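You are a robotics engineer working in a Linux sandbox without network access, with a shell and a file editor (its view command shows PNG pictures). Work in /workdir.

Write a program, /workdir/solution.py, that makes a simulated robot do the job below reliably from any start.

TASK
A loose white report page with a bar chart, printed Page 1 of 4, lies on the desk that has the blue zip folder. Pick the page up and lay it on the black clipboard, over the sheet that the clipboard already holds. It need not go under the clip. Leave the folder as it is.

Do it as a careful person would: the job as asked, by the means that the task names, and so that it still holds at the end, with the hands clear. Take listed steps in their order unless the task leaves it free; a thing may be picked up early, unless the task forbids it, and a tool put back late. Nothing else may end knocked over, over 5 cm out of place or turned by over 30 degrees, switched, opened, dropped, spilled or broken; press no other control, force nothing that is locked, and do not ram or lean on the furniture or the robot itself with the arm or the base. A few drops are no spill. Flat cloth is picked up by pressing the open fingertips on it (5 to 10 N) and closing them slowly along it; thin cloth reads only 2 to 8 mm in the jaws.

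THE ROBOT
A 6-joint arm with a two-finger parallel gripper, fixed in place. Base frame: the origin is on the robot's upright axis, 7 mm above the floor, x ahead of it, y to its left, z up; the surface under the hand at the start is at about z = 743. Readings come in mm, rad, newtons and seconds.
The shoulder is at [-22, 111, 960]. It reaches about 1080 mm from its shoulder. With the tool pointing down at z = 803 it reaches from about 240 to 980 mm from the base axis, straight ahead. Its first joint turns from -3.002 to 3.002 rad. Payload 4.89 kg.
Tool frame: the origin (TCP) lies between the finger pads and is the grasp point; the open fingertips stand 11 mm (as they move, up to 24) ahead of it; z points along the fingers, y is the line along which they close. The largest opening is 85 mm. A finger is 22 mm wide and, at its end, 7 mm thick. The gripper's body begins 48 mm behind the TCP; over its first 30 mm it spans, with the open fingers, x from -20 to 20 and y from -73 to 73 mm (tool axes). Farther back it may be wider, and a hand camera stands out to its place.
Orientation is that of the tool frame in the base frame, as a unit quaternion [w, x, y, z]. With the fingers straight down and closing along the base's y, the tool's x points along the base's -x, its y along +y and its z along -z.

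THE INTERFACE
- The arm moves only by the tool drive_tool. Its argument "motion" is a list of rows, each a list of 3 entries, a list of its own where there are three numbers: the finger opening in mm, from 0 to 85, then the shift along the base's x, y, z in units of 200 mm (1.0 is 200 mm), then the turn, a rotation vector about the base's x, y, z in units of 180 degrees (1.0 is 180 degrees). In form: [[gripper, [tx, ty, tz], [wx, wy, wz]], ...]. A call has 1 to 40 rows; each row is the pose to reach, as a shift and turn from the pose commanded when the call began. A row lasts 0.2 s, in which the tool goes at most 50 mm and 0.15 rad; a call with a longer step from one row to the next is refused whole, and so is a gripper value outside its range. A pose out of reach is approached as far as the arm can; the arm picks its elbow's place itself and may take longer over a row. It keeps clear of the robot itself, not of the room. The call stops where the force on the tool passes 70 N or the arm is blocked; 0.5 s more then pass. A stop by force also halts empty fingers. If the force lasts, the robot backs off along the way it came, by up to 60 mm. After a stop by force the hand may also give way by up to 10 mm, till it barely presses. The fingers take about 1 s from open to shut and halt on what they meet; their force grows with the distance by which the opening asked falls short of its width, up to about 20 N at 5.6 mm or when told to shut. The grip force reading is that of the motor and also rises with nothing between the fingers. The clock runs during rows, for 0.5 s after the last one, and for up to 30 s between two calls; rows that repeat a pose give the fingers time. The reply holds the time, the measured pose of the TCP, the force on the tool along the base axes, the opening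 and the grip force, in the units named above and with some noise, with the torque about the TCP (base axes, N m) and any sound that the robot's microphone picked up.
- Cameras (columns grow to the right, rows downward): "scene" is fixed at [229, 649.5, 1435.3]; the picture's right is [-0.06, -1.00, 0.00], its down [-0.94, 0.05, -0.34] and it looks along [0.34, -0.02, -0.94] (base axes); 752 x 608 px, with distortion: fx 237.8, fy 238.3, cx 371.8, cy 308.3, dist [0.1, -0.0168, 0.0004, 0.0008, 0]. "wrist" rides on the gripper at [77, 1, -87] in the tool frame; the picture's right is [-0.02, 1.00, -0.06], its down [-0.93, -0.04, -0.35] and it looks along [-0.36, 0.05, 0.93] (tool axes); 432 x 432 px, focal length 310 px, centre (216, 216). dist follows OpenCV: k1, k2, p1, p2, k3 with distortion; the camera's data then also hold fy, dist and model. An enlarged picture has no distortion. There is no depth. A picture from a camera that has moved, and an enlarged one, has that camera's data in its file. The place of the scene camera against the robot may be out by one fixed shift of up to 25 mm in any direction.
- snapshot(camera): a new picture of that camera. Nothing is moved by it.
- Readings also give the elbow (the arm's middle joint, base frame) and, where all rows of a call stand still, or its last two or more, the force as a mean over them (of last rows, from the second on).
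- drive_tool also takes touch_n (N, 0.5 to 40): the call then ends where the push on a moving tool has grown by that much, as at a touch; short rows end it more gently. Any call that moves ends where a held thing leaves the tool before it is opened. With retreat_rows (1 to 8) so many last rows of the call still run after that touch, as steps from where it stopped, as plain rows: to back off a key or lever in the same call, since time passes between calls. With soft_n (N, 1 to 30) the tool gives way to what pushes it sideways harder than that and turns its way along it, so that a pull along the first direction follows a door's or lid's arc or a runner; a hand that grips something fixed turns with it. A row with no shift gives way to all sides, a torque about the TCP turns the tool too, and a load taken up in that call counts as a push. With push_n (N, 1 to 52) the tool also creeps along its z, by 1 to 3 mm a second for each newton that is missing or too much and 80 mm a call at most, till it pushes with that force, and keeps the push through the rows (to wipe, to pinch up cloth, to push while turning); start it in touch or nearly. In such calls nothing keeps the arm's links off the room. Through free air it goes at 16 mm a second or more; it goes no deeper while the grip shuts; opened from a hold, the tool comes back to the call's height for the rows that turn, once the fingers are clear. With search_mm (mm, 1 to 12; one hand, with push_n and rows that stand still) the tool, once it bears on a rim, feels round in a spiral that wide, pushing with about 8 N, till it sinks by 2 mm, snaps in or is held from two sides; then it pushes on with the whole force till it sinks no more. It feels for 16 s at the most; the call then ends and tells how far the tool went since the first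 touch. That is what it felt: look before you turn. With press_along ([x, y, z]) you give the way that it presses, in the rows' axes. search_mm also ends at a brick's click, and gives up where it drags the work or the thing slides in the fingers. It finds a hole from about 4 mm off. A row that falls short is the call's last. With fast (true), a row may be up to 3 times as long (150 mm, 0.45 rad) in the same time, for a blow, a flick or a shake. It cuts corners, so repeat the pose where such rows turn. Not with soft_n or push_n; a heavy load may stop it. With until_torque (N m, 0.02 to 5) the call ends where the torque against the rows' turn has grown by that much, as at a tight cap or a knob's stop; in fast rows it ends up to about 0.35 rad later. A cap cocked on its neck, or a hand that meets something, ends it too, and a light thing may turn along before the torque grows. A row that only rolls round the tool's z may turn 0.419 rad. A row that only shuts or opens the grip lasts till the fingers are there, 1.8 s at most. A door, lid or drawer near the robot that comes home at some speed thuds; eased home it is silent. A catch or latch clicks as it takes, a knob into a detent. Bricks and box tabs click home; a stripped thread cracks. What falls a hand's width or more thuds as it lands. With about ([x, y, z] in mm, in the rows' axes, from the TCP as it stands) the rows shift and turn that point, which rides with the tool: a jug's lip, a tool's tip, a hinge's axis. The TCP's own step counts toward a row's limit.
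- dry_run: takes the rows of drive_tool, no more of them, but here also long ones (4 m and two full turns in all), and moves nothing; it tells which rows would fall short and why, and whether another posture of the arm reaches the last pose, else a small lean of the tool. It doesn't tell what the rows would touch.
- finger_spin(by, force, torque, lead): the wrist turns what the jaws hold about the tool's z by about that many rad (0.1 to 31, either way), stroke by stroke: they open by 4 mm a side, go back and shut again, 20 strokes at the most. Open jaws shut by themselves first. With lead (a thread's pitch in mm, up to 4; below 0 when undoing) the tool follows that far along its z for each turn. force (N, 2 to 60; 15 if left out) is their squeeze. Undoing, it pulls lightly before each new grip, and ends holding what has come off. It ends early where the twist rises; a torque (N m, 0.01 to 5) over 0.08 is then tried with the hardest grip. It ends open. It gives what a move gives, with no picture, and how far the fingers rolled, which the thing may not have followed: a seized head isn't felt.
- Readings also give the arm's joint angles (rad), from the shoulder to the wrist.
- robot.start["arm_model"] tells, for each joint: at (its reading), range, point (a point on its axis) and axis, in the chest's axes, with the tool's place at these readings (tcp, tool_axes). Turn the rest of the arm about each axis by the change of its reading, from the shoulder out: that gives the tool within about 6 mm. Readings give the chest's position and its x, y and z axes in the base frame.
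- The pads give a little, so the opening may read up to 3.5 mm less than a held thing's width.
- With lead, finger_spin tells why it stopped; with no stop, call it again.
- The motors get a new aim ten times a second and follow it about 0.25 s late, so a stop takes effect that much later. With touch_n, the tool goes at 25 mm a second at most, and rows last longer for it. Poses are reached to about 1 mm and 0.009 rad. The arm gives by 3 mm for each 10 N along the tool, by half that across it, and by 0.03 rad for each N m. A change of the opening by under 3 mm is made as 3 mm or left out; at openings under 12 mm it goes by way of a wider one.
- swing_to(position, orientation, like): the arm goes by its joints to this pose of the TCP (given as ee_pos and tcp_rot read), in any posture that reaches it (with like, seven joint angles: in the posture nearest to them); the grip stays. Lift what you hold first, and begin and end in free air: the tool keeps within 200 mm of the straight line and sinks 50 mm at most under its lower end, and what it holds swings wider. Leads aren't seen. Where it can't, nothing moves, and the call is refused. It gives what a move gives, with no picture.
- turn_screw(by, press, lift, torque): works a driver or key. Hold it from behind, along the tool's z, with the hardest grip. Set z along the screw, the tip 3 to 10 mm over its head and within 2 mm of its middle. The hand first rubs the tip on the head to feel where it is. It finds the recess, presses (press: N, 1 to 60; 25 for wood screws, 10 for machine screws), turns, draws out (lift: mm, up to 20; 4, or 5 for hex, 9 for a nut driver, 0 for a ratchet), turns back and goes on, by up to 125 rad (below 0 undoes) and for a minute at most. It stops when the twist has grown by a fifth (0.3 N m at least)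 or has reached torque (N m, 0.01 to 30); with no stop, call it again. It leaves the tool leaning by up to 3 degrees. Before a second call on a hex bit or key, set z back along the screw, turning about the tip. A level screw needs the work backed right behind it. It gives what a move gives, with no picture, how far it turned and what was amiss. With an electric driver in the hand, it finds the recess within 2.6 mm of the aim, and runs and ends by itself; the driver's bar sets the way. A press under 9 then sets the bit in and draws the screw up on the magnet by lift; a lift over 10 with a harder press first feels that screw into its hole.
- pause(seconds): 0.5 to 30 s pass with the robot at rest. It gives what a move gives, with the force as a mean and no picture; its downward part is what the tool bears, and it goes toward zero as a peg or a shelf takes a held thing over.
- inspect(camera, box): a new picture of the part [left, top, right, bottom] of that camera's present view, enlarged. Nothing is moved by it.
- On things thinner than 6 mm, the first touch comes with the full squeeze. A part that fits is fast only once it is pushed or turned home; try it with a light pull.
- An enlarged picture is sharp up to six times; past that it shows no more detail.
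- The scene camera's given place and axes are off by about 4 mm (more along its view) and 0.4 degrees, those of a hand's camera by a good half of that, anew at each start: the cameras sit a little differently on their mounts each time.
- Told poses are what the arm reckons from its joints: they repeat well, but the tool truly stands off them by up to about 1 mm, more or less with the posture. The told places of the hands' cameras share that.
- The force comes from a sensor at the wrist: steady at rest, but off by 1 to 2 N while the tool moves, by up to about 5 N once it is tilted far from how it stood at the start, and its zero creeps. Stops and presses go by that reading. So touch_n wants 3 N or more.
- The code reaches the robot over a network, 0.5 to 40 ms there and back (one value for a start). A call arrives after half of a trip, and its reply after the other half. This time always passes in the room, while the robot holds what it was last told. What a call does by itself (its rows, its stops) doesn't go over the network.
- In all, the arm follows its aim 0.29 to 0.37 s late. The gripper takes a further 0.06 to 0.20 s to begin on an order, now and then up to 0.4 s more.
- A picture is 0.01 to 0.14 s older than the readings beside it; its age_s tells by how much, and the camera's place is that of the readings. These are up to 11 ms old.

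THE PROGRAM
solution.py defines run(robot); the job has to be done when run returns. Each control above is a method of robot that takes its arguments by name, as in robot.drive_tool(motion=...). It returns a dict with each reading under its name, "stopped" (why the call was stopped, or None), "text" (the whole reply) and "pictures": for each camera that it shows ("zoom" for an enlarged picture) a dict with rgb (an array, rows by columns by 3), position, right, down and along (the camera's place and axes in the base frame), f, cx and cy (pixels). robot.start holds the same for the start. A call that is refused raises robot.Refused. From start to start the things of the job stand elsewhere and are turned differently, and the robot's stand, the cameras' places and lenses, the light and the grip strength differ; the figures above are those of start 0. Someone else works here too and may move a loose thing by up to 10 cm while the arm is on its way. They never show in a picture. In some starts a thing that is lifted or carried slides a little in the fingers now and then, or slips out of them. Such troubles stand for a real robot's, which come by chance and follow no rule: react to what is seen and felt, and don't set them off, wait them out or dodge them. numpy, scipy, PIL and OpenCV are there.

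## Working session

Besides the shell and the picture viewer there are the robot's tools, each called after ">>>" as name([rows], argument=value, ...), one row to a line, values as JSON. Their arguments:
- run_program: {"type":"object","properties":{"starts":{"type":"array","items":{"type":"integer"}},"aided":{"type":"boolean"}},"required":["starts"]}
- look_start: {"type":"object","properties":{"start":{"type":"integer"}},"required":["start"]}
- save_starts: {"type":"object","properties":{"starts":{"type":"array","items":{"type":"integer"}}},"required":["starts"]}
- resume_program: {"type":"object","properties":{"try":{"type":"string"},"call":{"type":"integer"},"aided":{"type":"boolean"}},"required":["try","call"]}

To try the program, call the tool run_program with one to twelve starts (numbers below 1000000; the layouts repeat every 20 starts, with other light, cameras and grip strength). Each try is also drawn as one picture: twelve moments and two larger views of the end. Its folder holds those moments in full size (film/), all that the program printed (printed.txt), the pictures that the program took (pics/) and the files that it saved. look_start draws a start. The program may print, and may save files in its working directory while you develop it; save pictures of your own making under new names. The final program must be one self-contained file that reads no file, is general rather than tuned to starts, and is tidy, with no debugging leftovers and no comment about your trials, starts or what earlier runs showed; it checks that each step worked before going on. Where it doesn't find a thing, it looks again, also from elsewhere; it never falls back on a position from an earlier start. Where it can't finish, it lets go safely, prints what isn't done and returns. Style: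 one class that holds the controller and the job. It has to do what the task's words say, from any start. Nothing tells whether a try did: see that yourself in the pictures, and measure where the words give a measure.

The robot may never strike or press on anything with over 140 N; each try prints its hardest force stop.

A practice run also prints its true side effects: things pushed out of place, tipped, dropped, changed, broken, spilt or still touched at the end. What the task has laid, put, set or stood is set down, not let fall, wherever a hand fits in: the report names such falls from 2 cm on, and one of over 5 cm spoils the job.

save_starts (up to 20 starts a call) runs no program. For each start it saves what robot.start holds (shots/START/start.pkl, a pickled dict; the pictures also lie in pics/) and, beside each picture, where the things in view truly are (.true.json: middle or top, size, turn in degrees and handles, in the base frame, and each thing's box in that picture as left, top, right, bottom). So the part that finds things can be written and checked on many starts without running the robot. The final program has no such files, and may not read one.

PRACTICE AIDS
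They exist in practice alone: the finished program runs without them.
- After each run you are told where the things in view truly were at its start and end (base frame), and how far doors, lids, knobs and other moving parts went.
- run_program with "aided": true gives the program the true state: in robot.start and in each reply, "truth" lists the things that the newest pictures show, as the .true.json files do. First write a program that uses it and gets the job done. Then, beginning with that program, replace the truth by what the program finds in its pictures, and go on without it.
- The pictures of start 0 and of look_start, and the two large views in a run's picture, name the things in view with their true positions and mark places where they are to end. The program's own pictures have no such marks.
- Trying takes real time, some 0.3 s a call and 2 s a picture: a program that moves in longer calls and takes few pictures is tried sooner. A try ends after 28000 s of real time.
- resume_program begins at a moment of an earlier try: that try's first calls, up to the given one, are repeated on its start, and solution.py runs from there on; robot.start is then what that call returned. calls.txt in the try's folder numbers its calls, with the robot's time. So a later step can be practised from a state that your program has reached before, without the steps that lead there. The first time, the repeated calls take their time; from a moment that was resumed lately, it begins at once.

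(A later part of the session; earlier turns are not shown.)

View /workdir/v/g0.png

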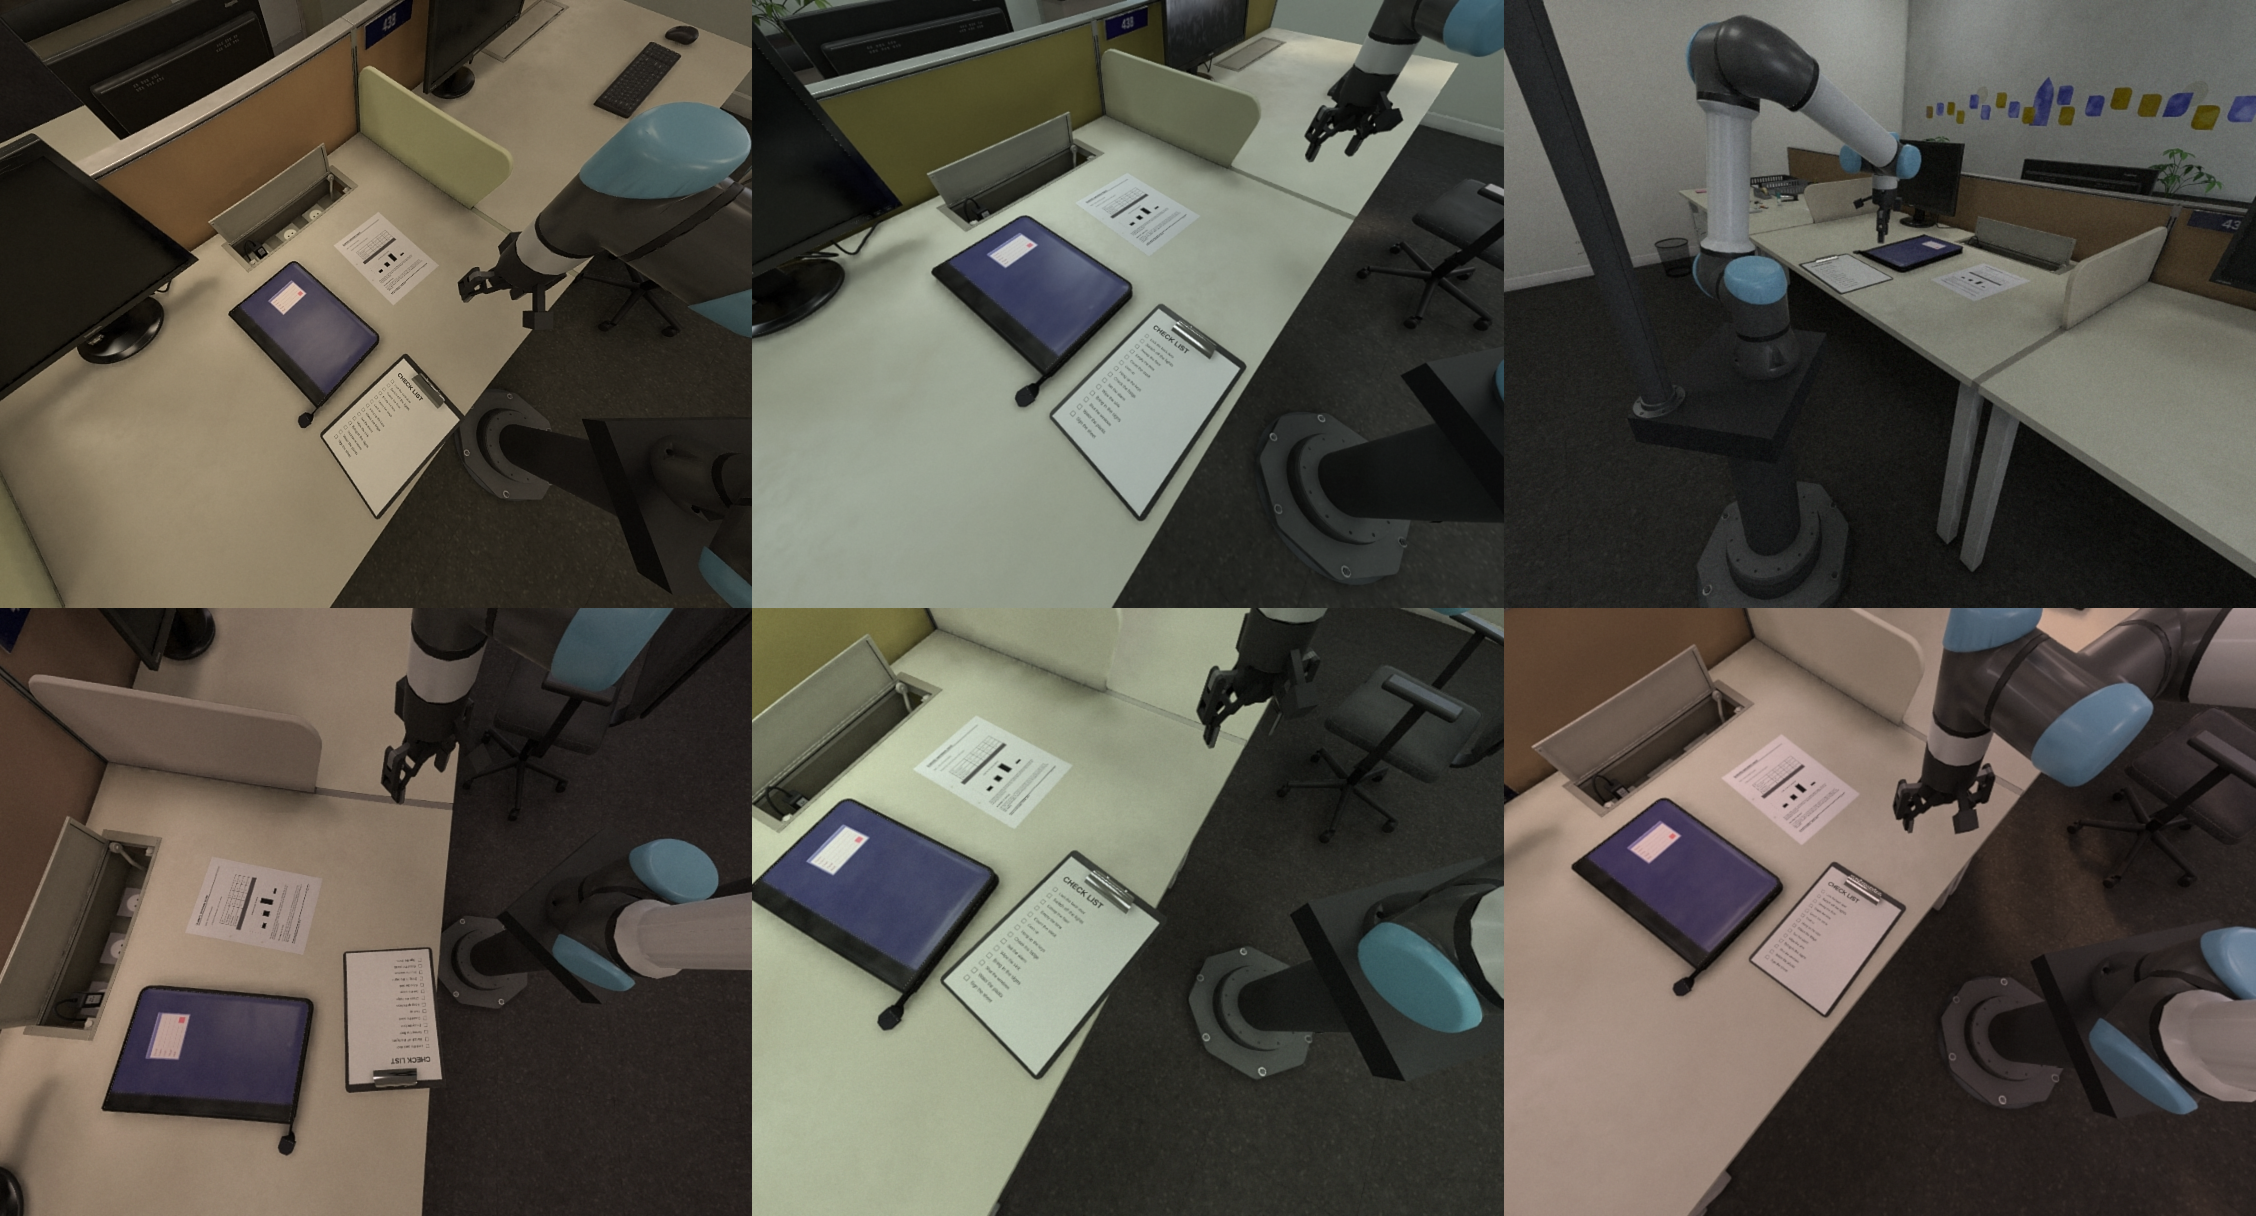

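View /workdir/v/g1.png

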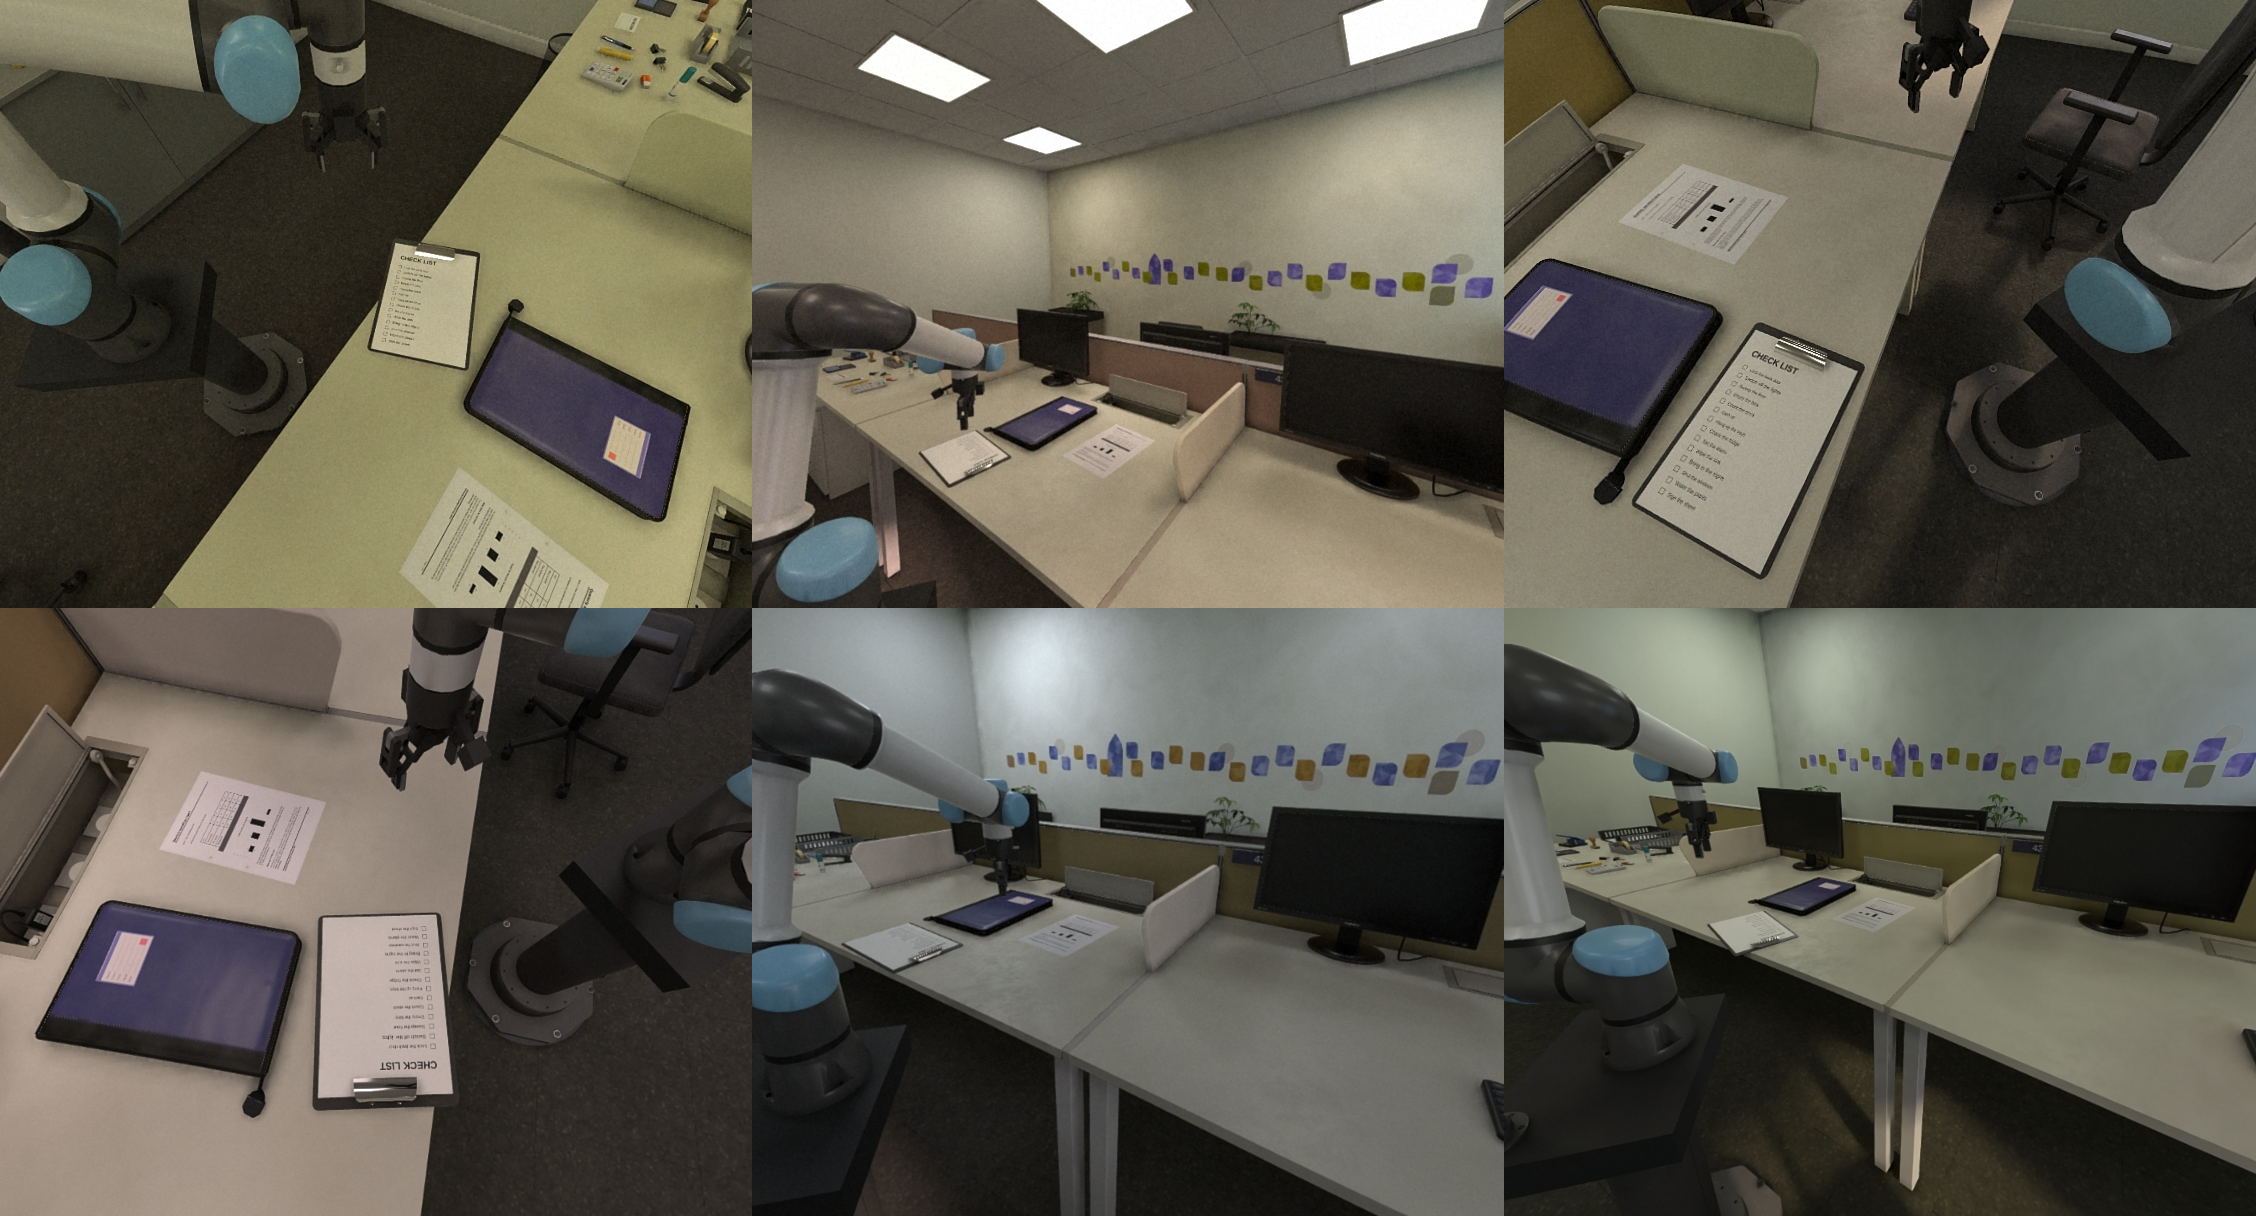

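View /workdir/v/g2.png

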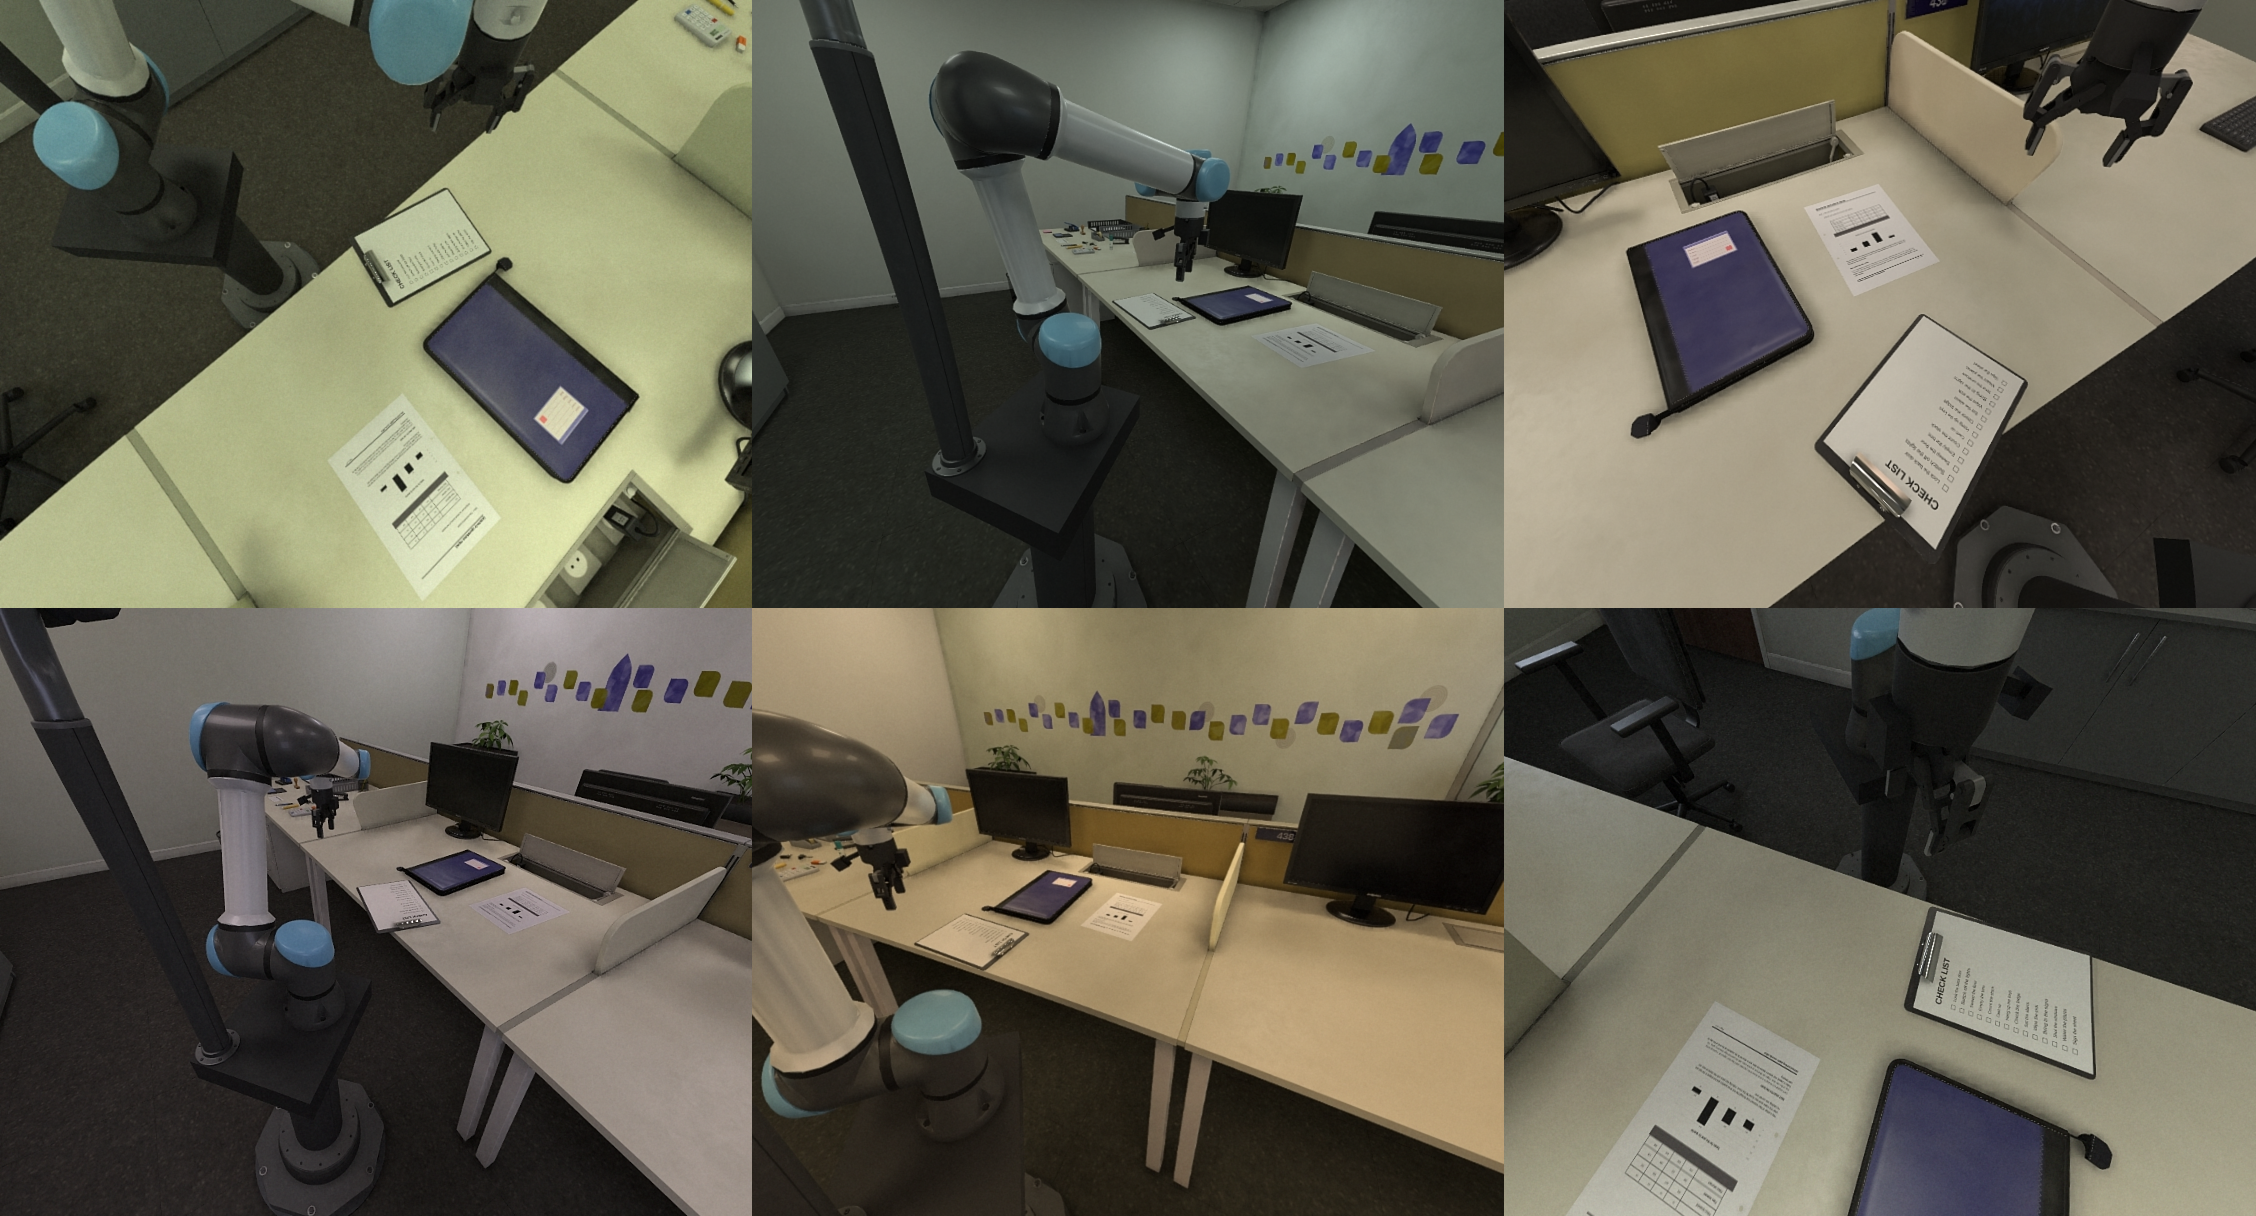

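```bash
cd /workdir; cat > tools.py <<'E'
import numpy as np, cv2, pickle, json
from PIL import Image
def project(p, P):
    d=np.asarray(P,float)-np.array(p['position'])
    z=d@np.array(p['along']); zz=np.where(z>1,z,1)
    x=d@np.array(p['right'])/zz; y=d@np.array(p['down'])/zz
    r2=x*x+y*y
    if p.get('dist') is not None:
        k1,k2,p1,p2,k3=p['dist']
        g=1+k1*r2+k2*r2**2+k3*r2**3
        x,y=x*g+2*p1*x*y+p2*(r2+2*x*x), y*g+p1*(r2+2*y*y)+2*p2*x*y
    u=p['f']*x+p['cx']; v=p.get('fy',p['f'])*y+p['cy']
    bad=(z<=1)|(r2>4)
    return np.where(bad,-1e3,u),np.where(bad,-1e3,v)
def ortho(p,z,o,a,b,w,h,s):
    # o: top-left, a: col dir, b: row dir
    I,J=np.meshgrid(np.arange(w),np.arange(h))
    P=np.zeros((h,w,3)); P[...,:2]=np.array(o)+I[...,None]*s*np.array(a)+J[...,None]*s*np.array(b); P[...,2]=z
    u,v=project(p,P)
    return cv2.remap(p['rgb'],u.astype(np.float32)-.5,v.astype(np.float32)-.5,cv2.INTER_LINEAR)
def load(path):
    p=json.load(open(path+'.json')); p['rgb']=np.array(Image.open(path+'.png').convert('RGB'))
    for k in ('position','right','down','along'): p[k]=np.array(p[k])
    return p
def start(s): return pickle.load(open(f'/workdir/shots/{s}/start.pkl','rb'))
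def truth(s): return {t['name']:t for t in json.load(open(f'/workdir/shots/{s}/pics/000_scene.true.json'))['things']}
def grid(ims,n):
    ims=list(ims)
    h=max(i.shape[0] for i in ims); w=max(i.shape[1] for i in ims)
    ims=[np.pad(i if i.ndim==3 else np.dstack([i]*3),((0,h-i.shape[0]),(0,w-i.shape[1]),(0,0))) for i in ims]
    while len(ims)%n: ims.append(ims[0]*0)
    return np.vstack([np.hstack(ims[i:i+n]) for i in range(0,len(ims),n)])
E
python3 -c "
from tools import *
a=np.radians(40); n=np.array([np.cos(a),np.sin(a)]); r=np.array([n[1],-n[0]])
ims=[]
for s in range(20):
    p=start(s)['pictures']['scene']; z=truth(s)['clipboard']['foot_top_z'][0]
    im=ortho(p,z,n*1300-r*900,r,-n,400,325,4).copy()
    im=np.clip(im*1.3,0,255).astype(np.uint8)
    cv2.putText(im,str(s),(5,20),0,.7,(255,0,0),2)
    cv2.line(im,(225,0),(225,325),(255,0,0));cv2.line(im,(0,212),(400,212),(255,0,0))
    ims.append(im)
Image.fromarray(grid(ims,5)).save('v/o.png')
"
```

```text
(no output)
```

View /workdir/v/o.png

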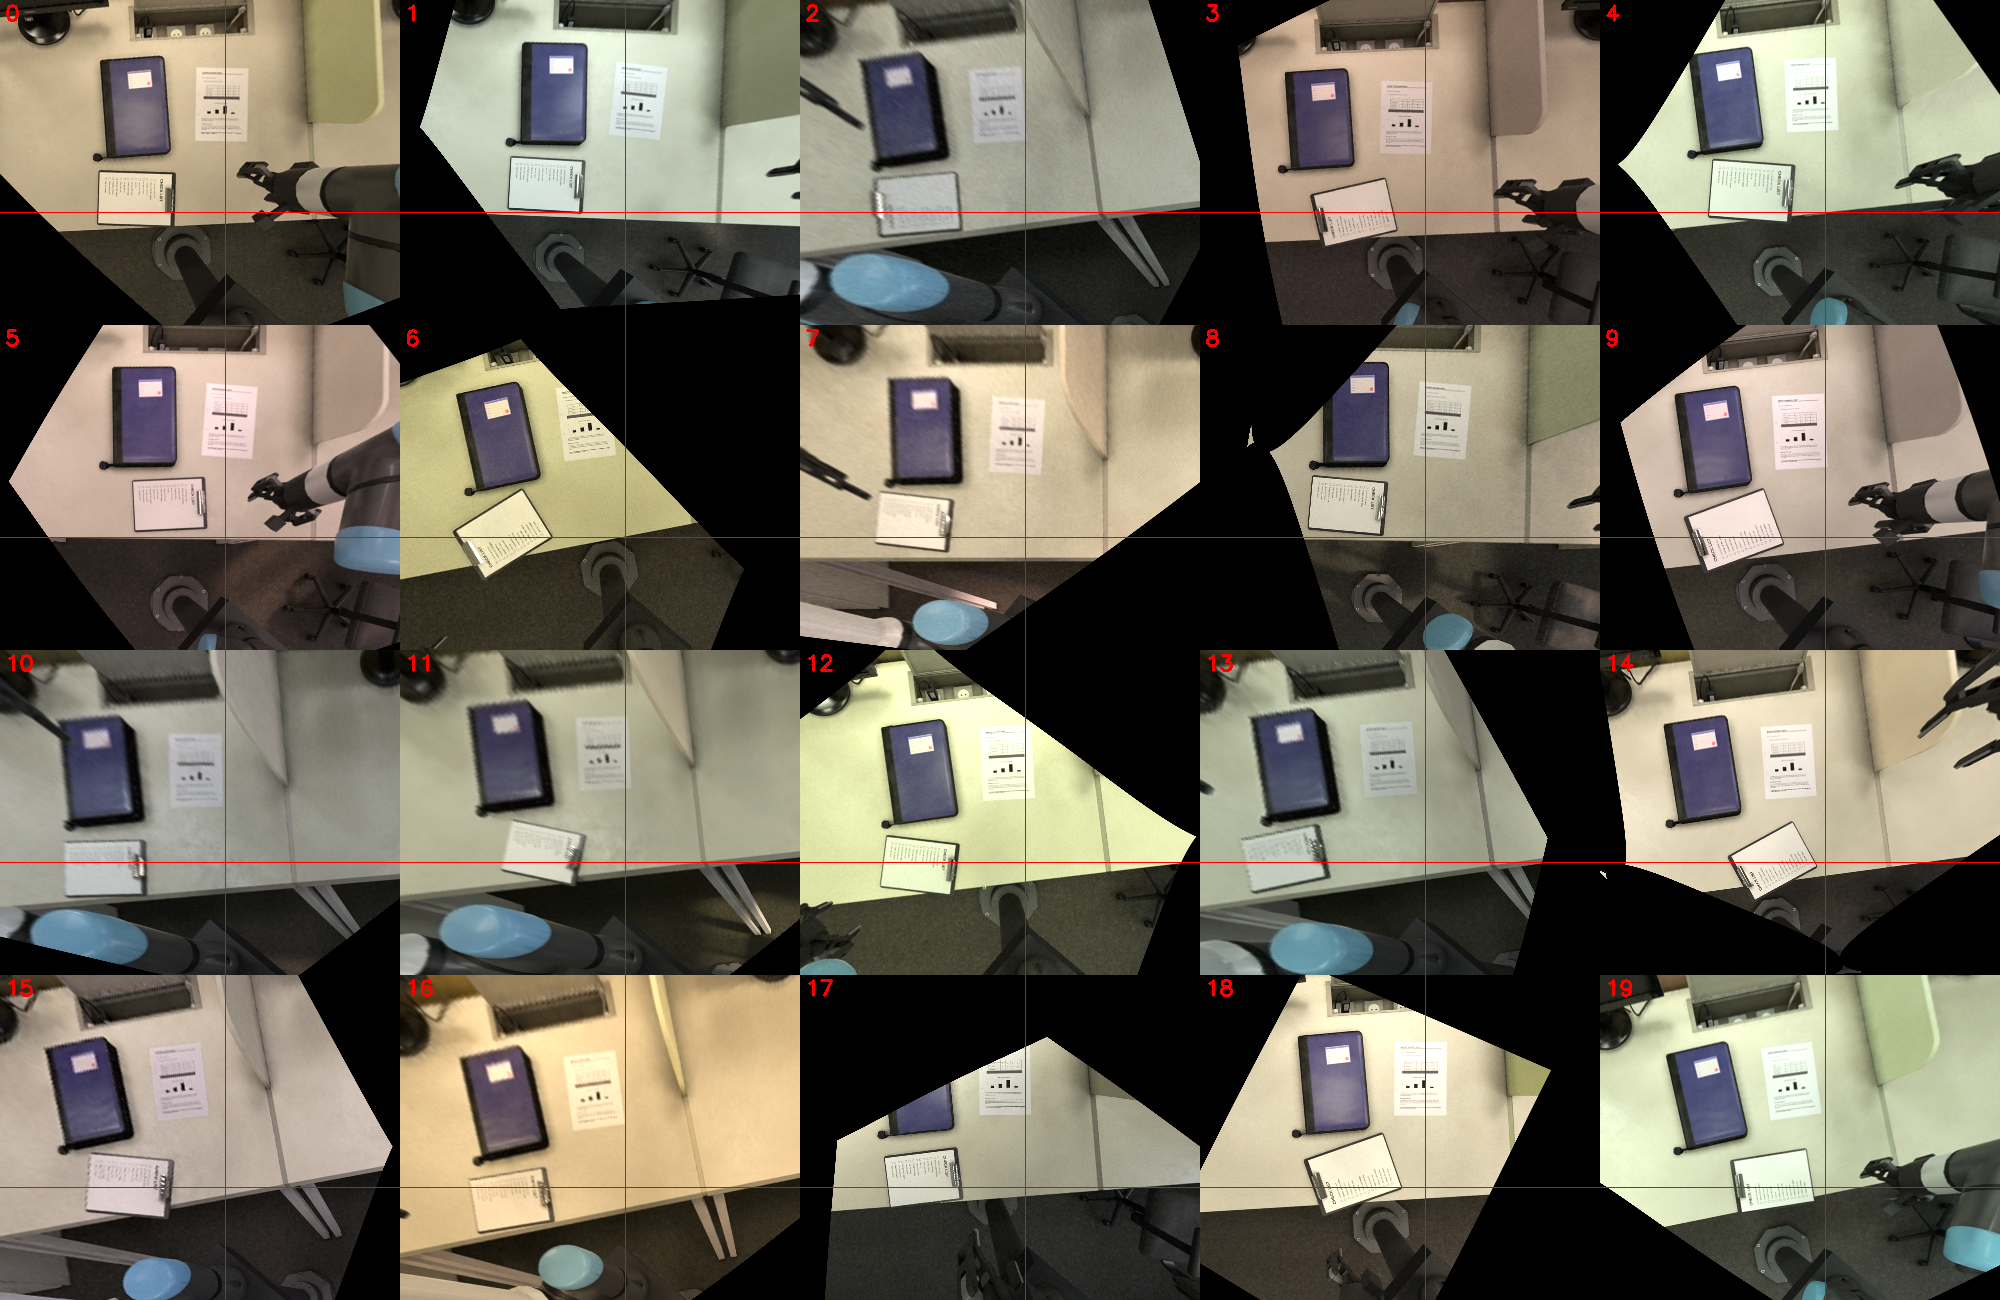

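```bash
cd /workdir; cat > base.py <<'E'
import numpy as np, cv2
from scipy.spatial.transform import Rotation as Rot
UP=np.array([0,0,1.])
def unit(a): return np.array([np.cos(a),np.sin(a),0.])
def frame(z,x):
    z=np.array(z,float); z/=np.linalg.norm(z); x=np.array(x,float); x=x-z*(x@z); x/=np.linalg.norm(x)
    return Rot.from_matrix(np.c_[x,np.cross(z,x),z])
def quat(R):
    q=R.as_quat(); return [float(q[3]),float(q[0]),float(q[1]),float(q[2])]
class B:
    def __init__(s,robot):
        s.r=robot; s.note(robot.start); s.grip=85. if s.last['finger_gap']>80 else (0. if s.last['finger_gap']<3 else s.last['finger_gap'])
    def note(s,o):
        s.last=o; s.p=np.array(o['ee_pos'],float); q=o['tcp_rot']; s.R=Rot.from_quat([q[1],q[2],q[3],q[0]]); return o
    def show(s,tag=''):
        o=s.last; print(tag,'t',o['time'],o['ee_pos'],'F',o['contact_force'],'T',o['ft_torque'],'gap',o['finger_gap'],o['grip_force'],o['joint angles'],o['stopped'])
    def rows(s,p,R,v=40,w=.13,grip=None):
        d=np.array(p,float)-s.p; r=(R*s.R.inv()).as_rotvec()
        n=int(max(1,np.ceil(np.linalg.norm(d)/v),np.ceil(np.linalg.norm(r)/w)))
        return [[s.grip,list(d*k/n/200),list(r*k/n/np.pi)] for k in range(1,n+1)]
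    def go(s,p,R=None,v=40,w=.13,grip=None,**kw):
        R=s.R if R is None else R
        if grip is not None: s.grip=float(grip)
        while True:
            rows=s.rows(p,R,v,w)
            o=s.note(s.r.drive_tool(motion=rows[:40],**kw))
            if len(rows)<=40 or o['stopped']: return o
    def rel(s,d,r=(0,0,0),n=1,hold=0,grip=None,**kw):
        g0=s.grip
        if grip is not None: s.grip=float(grip)
        d=np.array(d,float); r=np.array(r,float)
        rows=[[g0+(s.grip-g0)*k/n,list(d*k/n/200),list(r*k/n/np.pi)] for k in range(1,n+1)]
        return s.note(s.r.drive_tool(motion=rows+[rows[-1]]*hold,**kw))
    def truth(s,cam='scene',pr=True):
        o=s.r.snapshot(camera=cam); t=o.get('truth')
        t=t['things'] if isinstance(t,dict) and 'things' in t else t
        T={x['name']:x for x in t}
        if pr and 'report page' in T:
            x=T['report page']; print('   page',x['centre'],x['own_corners'],x['top_z'],x['lies_open'])
        return T
E
cat > e1.py <<'E'
def run(robot):
    b=B(robot)
    print(robot.start['truth'])
    T=b.truth(); pg=T['report page']; c=np.array(pg['centre']); 
    a=np.radians(41.5); n=unit(a); left=unit(a+np.pi/2)
    # survey
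    tilt=np.radians(21)
    Rl=frame(-UP*np.cos(tilt)-n*np.sin(tilt),-n)
    o=b.go(n*700+left*150+UP*1280,Rl); b.show('survey'); print(o['text']); print(o.keys(), o['pictures'].keys())
    robot.snapshot(camera='wrist')
    o=robot.inspect(camera='wrist',box=[0,0,432,432]); print(o['text'],{k:(v if k!='rgb' else v.shape) for k,v in o['pictures']['zoom'].items()})
    o=robot.inspect(camera='wrist',box=[50,150,266,366]); print(o['text'],{k:(v if k!='rgb' else v.shape) for k,v in o['pictures']['zoom'].items()})
    Rd=frame(-UP,-n)
    b.go(c+UP*250,Rd); b.show(); robot.snapshot(camera='wrist')
    b.go(c+UP*35,Rd); b.show()
    o=b.rel([0,0,-40],n=20,touch_n=3); b.show('touch'); print(o['text'])
    b.note(robot.pause(seconds=.5)); b.show()
    for k in range(3):
        b.rel([0,0,.3],hold=2); b.show('up')
    o=b.rel(-n*50,n=10,push_n=5); b.show('slide'); print(o['text']); b.truth()
    b.note(robot.pause(seconds=.5)); b.show()
    o=b.rel(-n*100,n=10,hold=2); b.show('slide'); b.truth()
    o=b.rel(-n*100-left*30,r=[0,0,-np.pi/2],n=20,push_n=5); b.show('slide'); b.truth()
    b.rel([0,0,60],n=4); b.truth()
E
cat base.py e1.py > solution.py
```

```text
(no output)
```

>>> run_program(starts=[0], aided=true)

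```text
start 0: the program ran to its end; ended at 28 s after 22 calls; force stops 0; side effects: none; picture: runs/002_start0/film.png
truly, at the start (base frame, mm): report page middle [675.0, 594.0, 744.0], its own corners [[494.0, 582.0, 744.0], [627.0, 419.0, 745.0], [857.0, 606.0, 744.0], [724.0, 769.0, 745.0]], 100% lying open; clipboard middle [160.0, 612.0, 752.0], turned -142.0 degrees
truly, at the end (base frame, mm): report page middle [508.0, 405.0, 743.0], its own corners [[496.0, 587.0, 744.0], [333.0, 454.0, 744.0], [520.0, 224.0, 743.0], [683.0, 356.0, 744.0]], 100% lying open; clipboard middle [160.0, 612.0, 752.0], turned -142.0 degrees
truly, parts that move: folder cover turns from 0 (shut) to 180 (open) degrees: -0 at the start, -0 to -0 on the way, -0 at the end; work desk cable flap turns from 0 (shut) to 92 (open) degrees: 92 at the start, 92 to 92 on the way, 92 at the end
_force: 0.3
joint angles: [0.609, 1.117, 0.0, 0.843, 1.962, 1.569, -0.113]
elbow: [368.9, 224.9, 1145.8]
joints allow a turn about the tool's z of: [3.142, -2.793]
chest position: [0.0, -0.1, 959.9]
chest axes: [[1.0, 0.0, 0.0], [0.0, 1.0, 0.0], [0.0, 0.0, 1.0]]
stopped in row 15: the force on the tool changed by as much as was asked; the commanded pose now lies on the row's line, as far along as the tool got
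 t 11.3 [674.5, 594.0, 755.5] F [0.2, 0.1, 0.8] T [-0.03, 0.01, 0.02] gap 85.2 0.2 [0.611, 1.115, 0.0, 0.848, 1.963, 1.567, -0.113] None
up t 12.6 [674.5, 594.0, 755.5] F [0.0, -0.1, 0.7] T [-0.01, -0.02, 0.02] gap 85.2 0.1 [0.611, 1.115, 0.0, 0.848, 1.963, 1.567, -0.113] None
up t 13.9 [674.5, 594.0, 755.5] F [0.1, -0.1, 1.0] T [0.0, 0.0, 0.02] gap 85.2 0.8 [0.611, 1.115, 0.0, 0.848, 1.963, 1.567, -0.113] None
up t 15.2 [674.6, 594.0, 756.3] F [0.0, -0.3, 0.5] T [0.02, -0.02, 0.01] gap 85.2 0.0 [0.611, 1.114, 0.0, 0.848, 1.962, 1.567, -0.113] None
slide t 17.9 [638.0, 561.7, 755.0] F [0.8, 0.8, 6.2] T [-0.06, -0.01, 0.02] gap 85.2 0.0 [0.604, 0.988, 0.0, 1.11, 2.101, 1.569, -0.12] None
time: 17.9
ee_pos: [638.0, 561.7, 755.0]
tcp_rot: [0.002, -0.353, 0.935, 0.001]
contact_force: [0.8, 0.8, 6.2]
ft_torque: [-0.06, -0.01, 0.02]
finger_gap: 85.2
grip_force: 0.0
joint angles: [0.604, 0.988, 0.0, 1.11, 2.101, 1.569, -0.12]
elbow: [348.1, 207.0, 1194.0]
joints allow a turn about the tool's z of: [3.142, -2.793]
chest position: [-0.1, -0.2, 959.9]
chest axes: [[1.0, 0.0, 0.0001], [0.0, 1.0, 0.0001], [-0.0001, -0.0001, 1.0]]
   page [639.0, 562.0, 743.0] [[457.0, 551.0, 744.0], [589.0, 387.0, 744.0], [820.0, 574.0, 743.0], [688.0, 737.0, 744.0]] 744.0 1.0
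 t 19.0 [637.9, 561.6, 755.0] F [0.6, 0.8, 6.0] T [-0.05, -0.05, 0.02] gap 85.2 0.3 [0.604, 0.988, 0.0, 1.11, 2.101, 1.569, -0.12] None
slide t 22.1 [563.3, 495.3, 755.1] F [0.8, 0.6, 4.9] T [-0.04, -0.03, 0.02] gap 85.2 0.3 [0.586, 0.789, 0.0, 1.517, 2.309, 1.569, -0.138] None
   page [564.0, 496.0, 743.0] [[382.0, 484.0, 744.0], [515.0, 321.0, 744.0], [745.0, 508.0, 743.0], [613.0, 671.0, 744.0]] 744.0 1.0
slide t 26.8 [507.9, 406.9, 755.0] F [1.1, 0.2, 5.5] T [0.01, 0.08, 0.03] gap 85.6 0.5 [0.515, 0.623, 0.0, 1.854, 2.478, 1.573, 1.358] None
   page [509.0, 406.0, 743.0] [[496.0, 587.0, 744.0], [333.0, 455.0, 744.0], [521.0, 224.0, 743.0], [684.0, 357.0, 744.0]] 744.0 1.0
   page [508.0, 405.0, 743.0] [[496.0, 587.0, 744.0], [333.0, 454.0, 744.0], [520.0, 224.0, 743.0], [683.0, 356.0, 744.0]] 744.0 1.0
```

View /workdir/runs/002_start0/film.png

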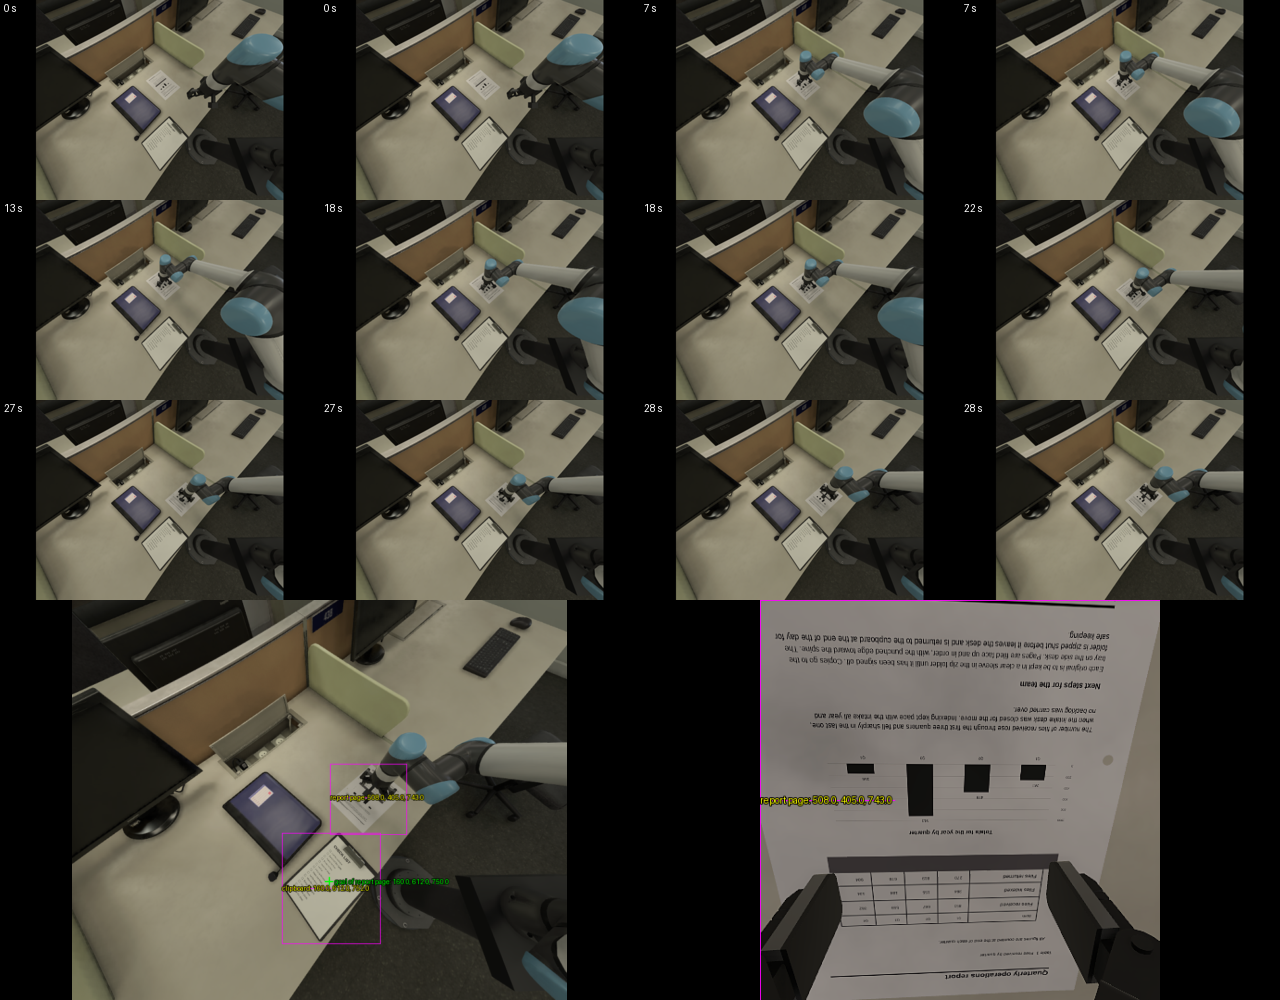

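```bash
cd /workdir; ls runs/002_start0 runs/002_start0/*/; head -c 5000 runs/002_start0/printed.txt | tail -c 4300; cut -c1-150 runs/002_start0/calls.txt
```

```text
runs/002_start0:
calls.txt
film
film.png
pics
printed.txt
solution.py

runs/002_start0/film/:
00_0s.png
01_0s.png
02_7s.png
03_7s.png
04_13s.png
05_18s.png
06_18s.png
07_22s.png
08_27s.png
09_27s.png
10_28s.png
11_28s.png

runs/002_start0/pics/:
000_scene.json
000_scene.png
000_wrist.json
000_wrist.png
001_scene.json
001_scene.png
003_wrist.json
003_wrist.png
004_zoom.json
004_zoom.png
005_zoom.json
005_zoom.png
007_wrist.json
007_wrist.png
018_scene.json
018_scene.png
021_scene.json
021_scene.png
023_scene.json
023_scene.png
025_scene.json
025_scene.png
0.571, 1.538, 0.169] None
time: 2.2
ee_pos: [421.1, 550.1, 1233.7]
tcp_rot: [-0.14, -0.291, 0.945, -0.053]
contact_force: [-0.5, 0.3, 1.5]
ft_torque: [-0.01, -0.12, 0.04]
finger_gap: 85.2
grip_force: 0.0
joint angles: [0.771, 0.848, 0.0, 0.019, 0.571, 1.538, 0.169]
elbow: [282.9, 227.1, 1241.2]
out of reach, approached as far as the arm can: row 7 (row 7: joint 3 at its end (1 is at the shoulder); short by 15.0 mm and 0.035 rad)
joints allow a turn about the tool's z of: [2.793, -3.142]
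chest position: [0.0, -0.1, 959.9]
chest axes: [[1.0, 0.0, 0.0], [0.0, 1.0, 0.0], [0.0, 0.0, 1.0]]
dict_keys(['stopped', 'text', 'time', 'ee_pos', 'tcp_rot', 'contact_force', 'ft_torque', 'finger_gap', 'grip_force', 'joint angles', 'elbow', 'out of reach, approached as far as the arm can', "joints allow a turn about the tool's z of", 'chest position', 'chest axes', 'truth', 'pictures']) dict_keys([])
1.00 times; it has an f, cx and cy of its own {'position': array([ 380.4,  524.4, 1340.6]), 'right': array([-0.533 ,  0.8456,  0.03  ]), 'down': array([0.8453, 0.5307, 0.0616]), 'along': array([ 0.0362,  0.0582, -0.9977]), 'f': 310.2, 'cx': 216.0, 'cy': 216.0, 'age_s': 0.042, 'rgb': (432, 432, 3)}
2.00 times; it has an f, cx and cy of its own {'position': array([ 380.4,  524.4, 1340.6]), 'right': array([-0.533 ,  0.8456,  0.0299]), 'down': array([0.8454, 0.5307, 0.0612]), 'along': array([ 0.0358,  0.0579, -0.9977]), 'f': 620.4, 'cx': 332.0, 'cy': 132.0, 'age_s': 0.049, 'rgb': (432, 432, 3)}
 t 4.8 [674.9, 592.9, 993.5] F [0.0, -0.1, 0.0] T [0.01, -0.05, 0.02] gap 85.2 0.0 [0.609, 0.984, 0.0, 0.483, 1.466, 1.567, -0.113] None
 t 6.8 [675.3, 594.2, 779.1] F [-0.1, 0.2, 0.6] T [-0.02, -0.03, 0.02] gap 85.2 0.0 [0.609, 1.089, 0.0, 0.836, 1.925, 1.567, -0.113] None
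touch t 10.3 [675.6, 594.0, 755.0] F [-0.2, 0.1, 1.5] T [-0.05, -0.04, 0.02] gap 85.2 0.3 [0.609, 1.117, 0.0, 0.843, 1.962, 1.569, -0.113] stopped in row 15: the force on the tool changed by as much as was asked; the commanded pose now lies on the row's line, as far along as the tool got
time: 10.3
ee_pos: [675.6, 594.0, 755.0]
tcp_rot: [0.001, -0.353, 0.935, 0.001]
contact_force: [-0.2, 0.1, 1.5]
ft_torque: [-0.05, -0.04, 0.02]
finger_gap: 85.2
grip_force: 0.3
joint angles: [0.609, 1.117, 0.0, 0.843, 1.962, 1.569, -0.113]
elbow: [368.9, 224.9, 1145.8]
joints allow a turn about the tool's z of: [3.142, -2.793]
chest position: [0.0, -0.1, 959.9]
chest axes: [[1.0, 0.0, 0.0], [0.0, 1.0, 0.0], [0.0, 0.0, 1.0]]
stopped in row 15: the force on the tool changed by as much as was asked; the commanded pose now lies on the row's line, as far along as the tool got
 t 11.3 [674.5, 594.0, 755.5] F [0.2, 0.1, 0.8] T [-0.03, 0.01, 0.02] gap 85.2 0.2 [0.611, 1.115, 0.0, 0.848, 1.963, 1.567, -0.113] None
up t 12.6 [674.5, 594.0, 755.5] F [0.0, -0.1, 0.7] T [-0.01, -0.02, 0.02] gap 85.2 0.1 [0.611, 1.115, 0.0, 0.848, 1.963, 1.567, -0.113] None
up t 13.9 [674.5, 594.0, 755.5] F [0.1, -0.1, 1.0] T [0.0, 0.0, 0.02] gap 85.2 0.8 [0.611, 1.115, 0.0, 0.848, 1.963, 1.567, -0.113] None
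up t 15.2 [674.6, 594.0, 756.3] F [0.0, -0.3, 0.5] T [0.02, -0.02, 0.01] gap 85.2 0.0 [0.611, 1.114, 0.0, 0.848, 1.962, 1.567, -0.113] None
slide t 17.9 [638.0, 561.7, 755.0] F [0.8, 0.8, 6.2] T [-0.06, -0.01, 0.02] gap 85.2 0.0 [0.604, 0.988, 0.0, 1.11, 2.101, 1.569, -0.12] None
time: 17.9
ee_pos: [638.0, 561.7, 755.0]
tcp_rot: [0.002, -0.353, 0.935, 0.001]
contact_force: [0.8, 0.8, 6.2]
ft_torque: [-0.06, -0.01, 0.02]
finger_gap: 85.2
grip_force: 0.0
joint angles: [0.604, 0.988, 0.0, 1.11, 2.101, 1.569, -0.12]
elbow: [348.1, 207.0, 1194.0]
joints allow a turn about the tool's z of: [3.142, -2.793]
chest position: [-0.1, -0.2, 959.9]
chest axes: [[1.0, 0.0, 0.0001], [0.0, 1.0, 0.0001], [-0.0001, -0.0001, 1.0]]
   page [639.0, 562.0, 743.0] [[457.0, 551.0, 744.0], [589.0, 387.0, 744.0], [820.0, 574.0, 743.0], [688.0, 737.0, 744.0]] 744.0 1.0
 t 19.0 [637.9, 561.6, 755.0] F [0.6, 0.8, 6.0] T [-0.05, -0.05, 0.02] gap 85.2 0.3 [0.604, 0.988, 0.0, 1.11, 2.101, 1.569, -0.12] None
slide t 22.1 [563.3, 495.3, 755.1] F [0.8, 0.6, 4.9] T [-0.04, -0.03, 0.02] gap 85.2 0.3 [0.586, 0.789, 0.0, 1.517, 2.309, 1.569, -0.138] None
   page [564.0, 496.0, 743.0] [[382.0, 484.0, 744.0], [515.0, 321.0, 744.0], [745.0, 508.0, 743.0], [613.0, 671.0, 71 0.0 s snapshot
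2 2.2 s drive_tool
3 2.3 s snapshot
4 2.3 s inspect
5 2.4 s inspect
6 4.8 s drive_tool
7 4.9 s snapshot
8 6.8 s drive_tool
9 10.3 s drive_tool
10 11.3 s pause
11 12.6 s drive_tool
12 13.9 s drive_tool
13 15.2 s drive_tool
14 17.9 s drive_tool
15 17.9 s snapshot
16 19.0 s pause
17 22.1 s drive_tool
18 22.1 s snapshot
19 26.8 s drive_tool
20 26.9 s snapshot
21 28.4 s drive_tool
22 28.4 s snapshot
```

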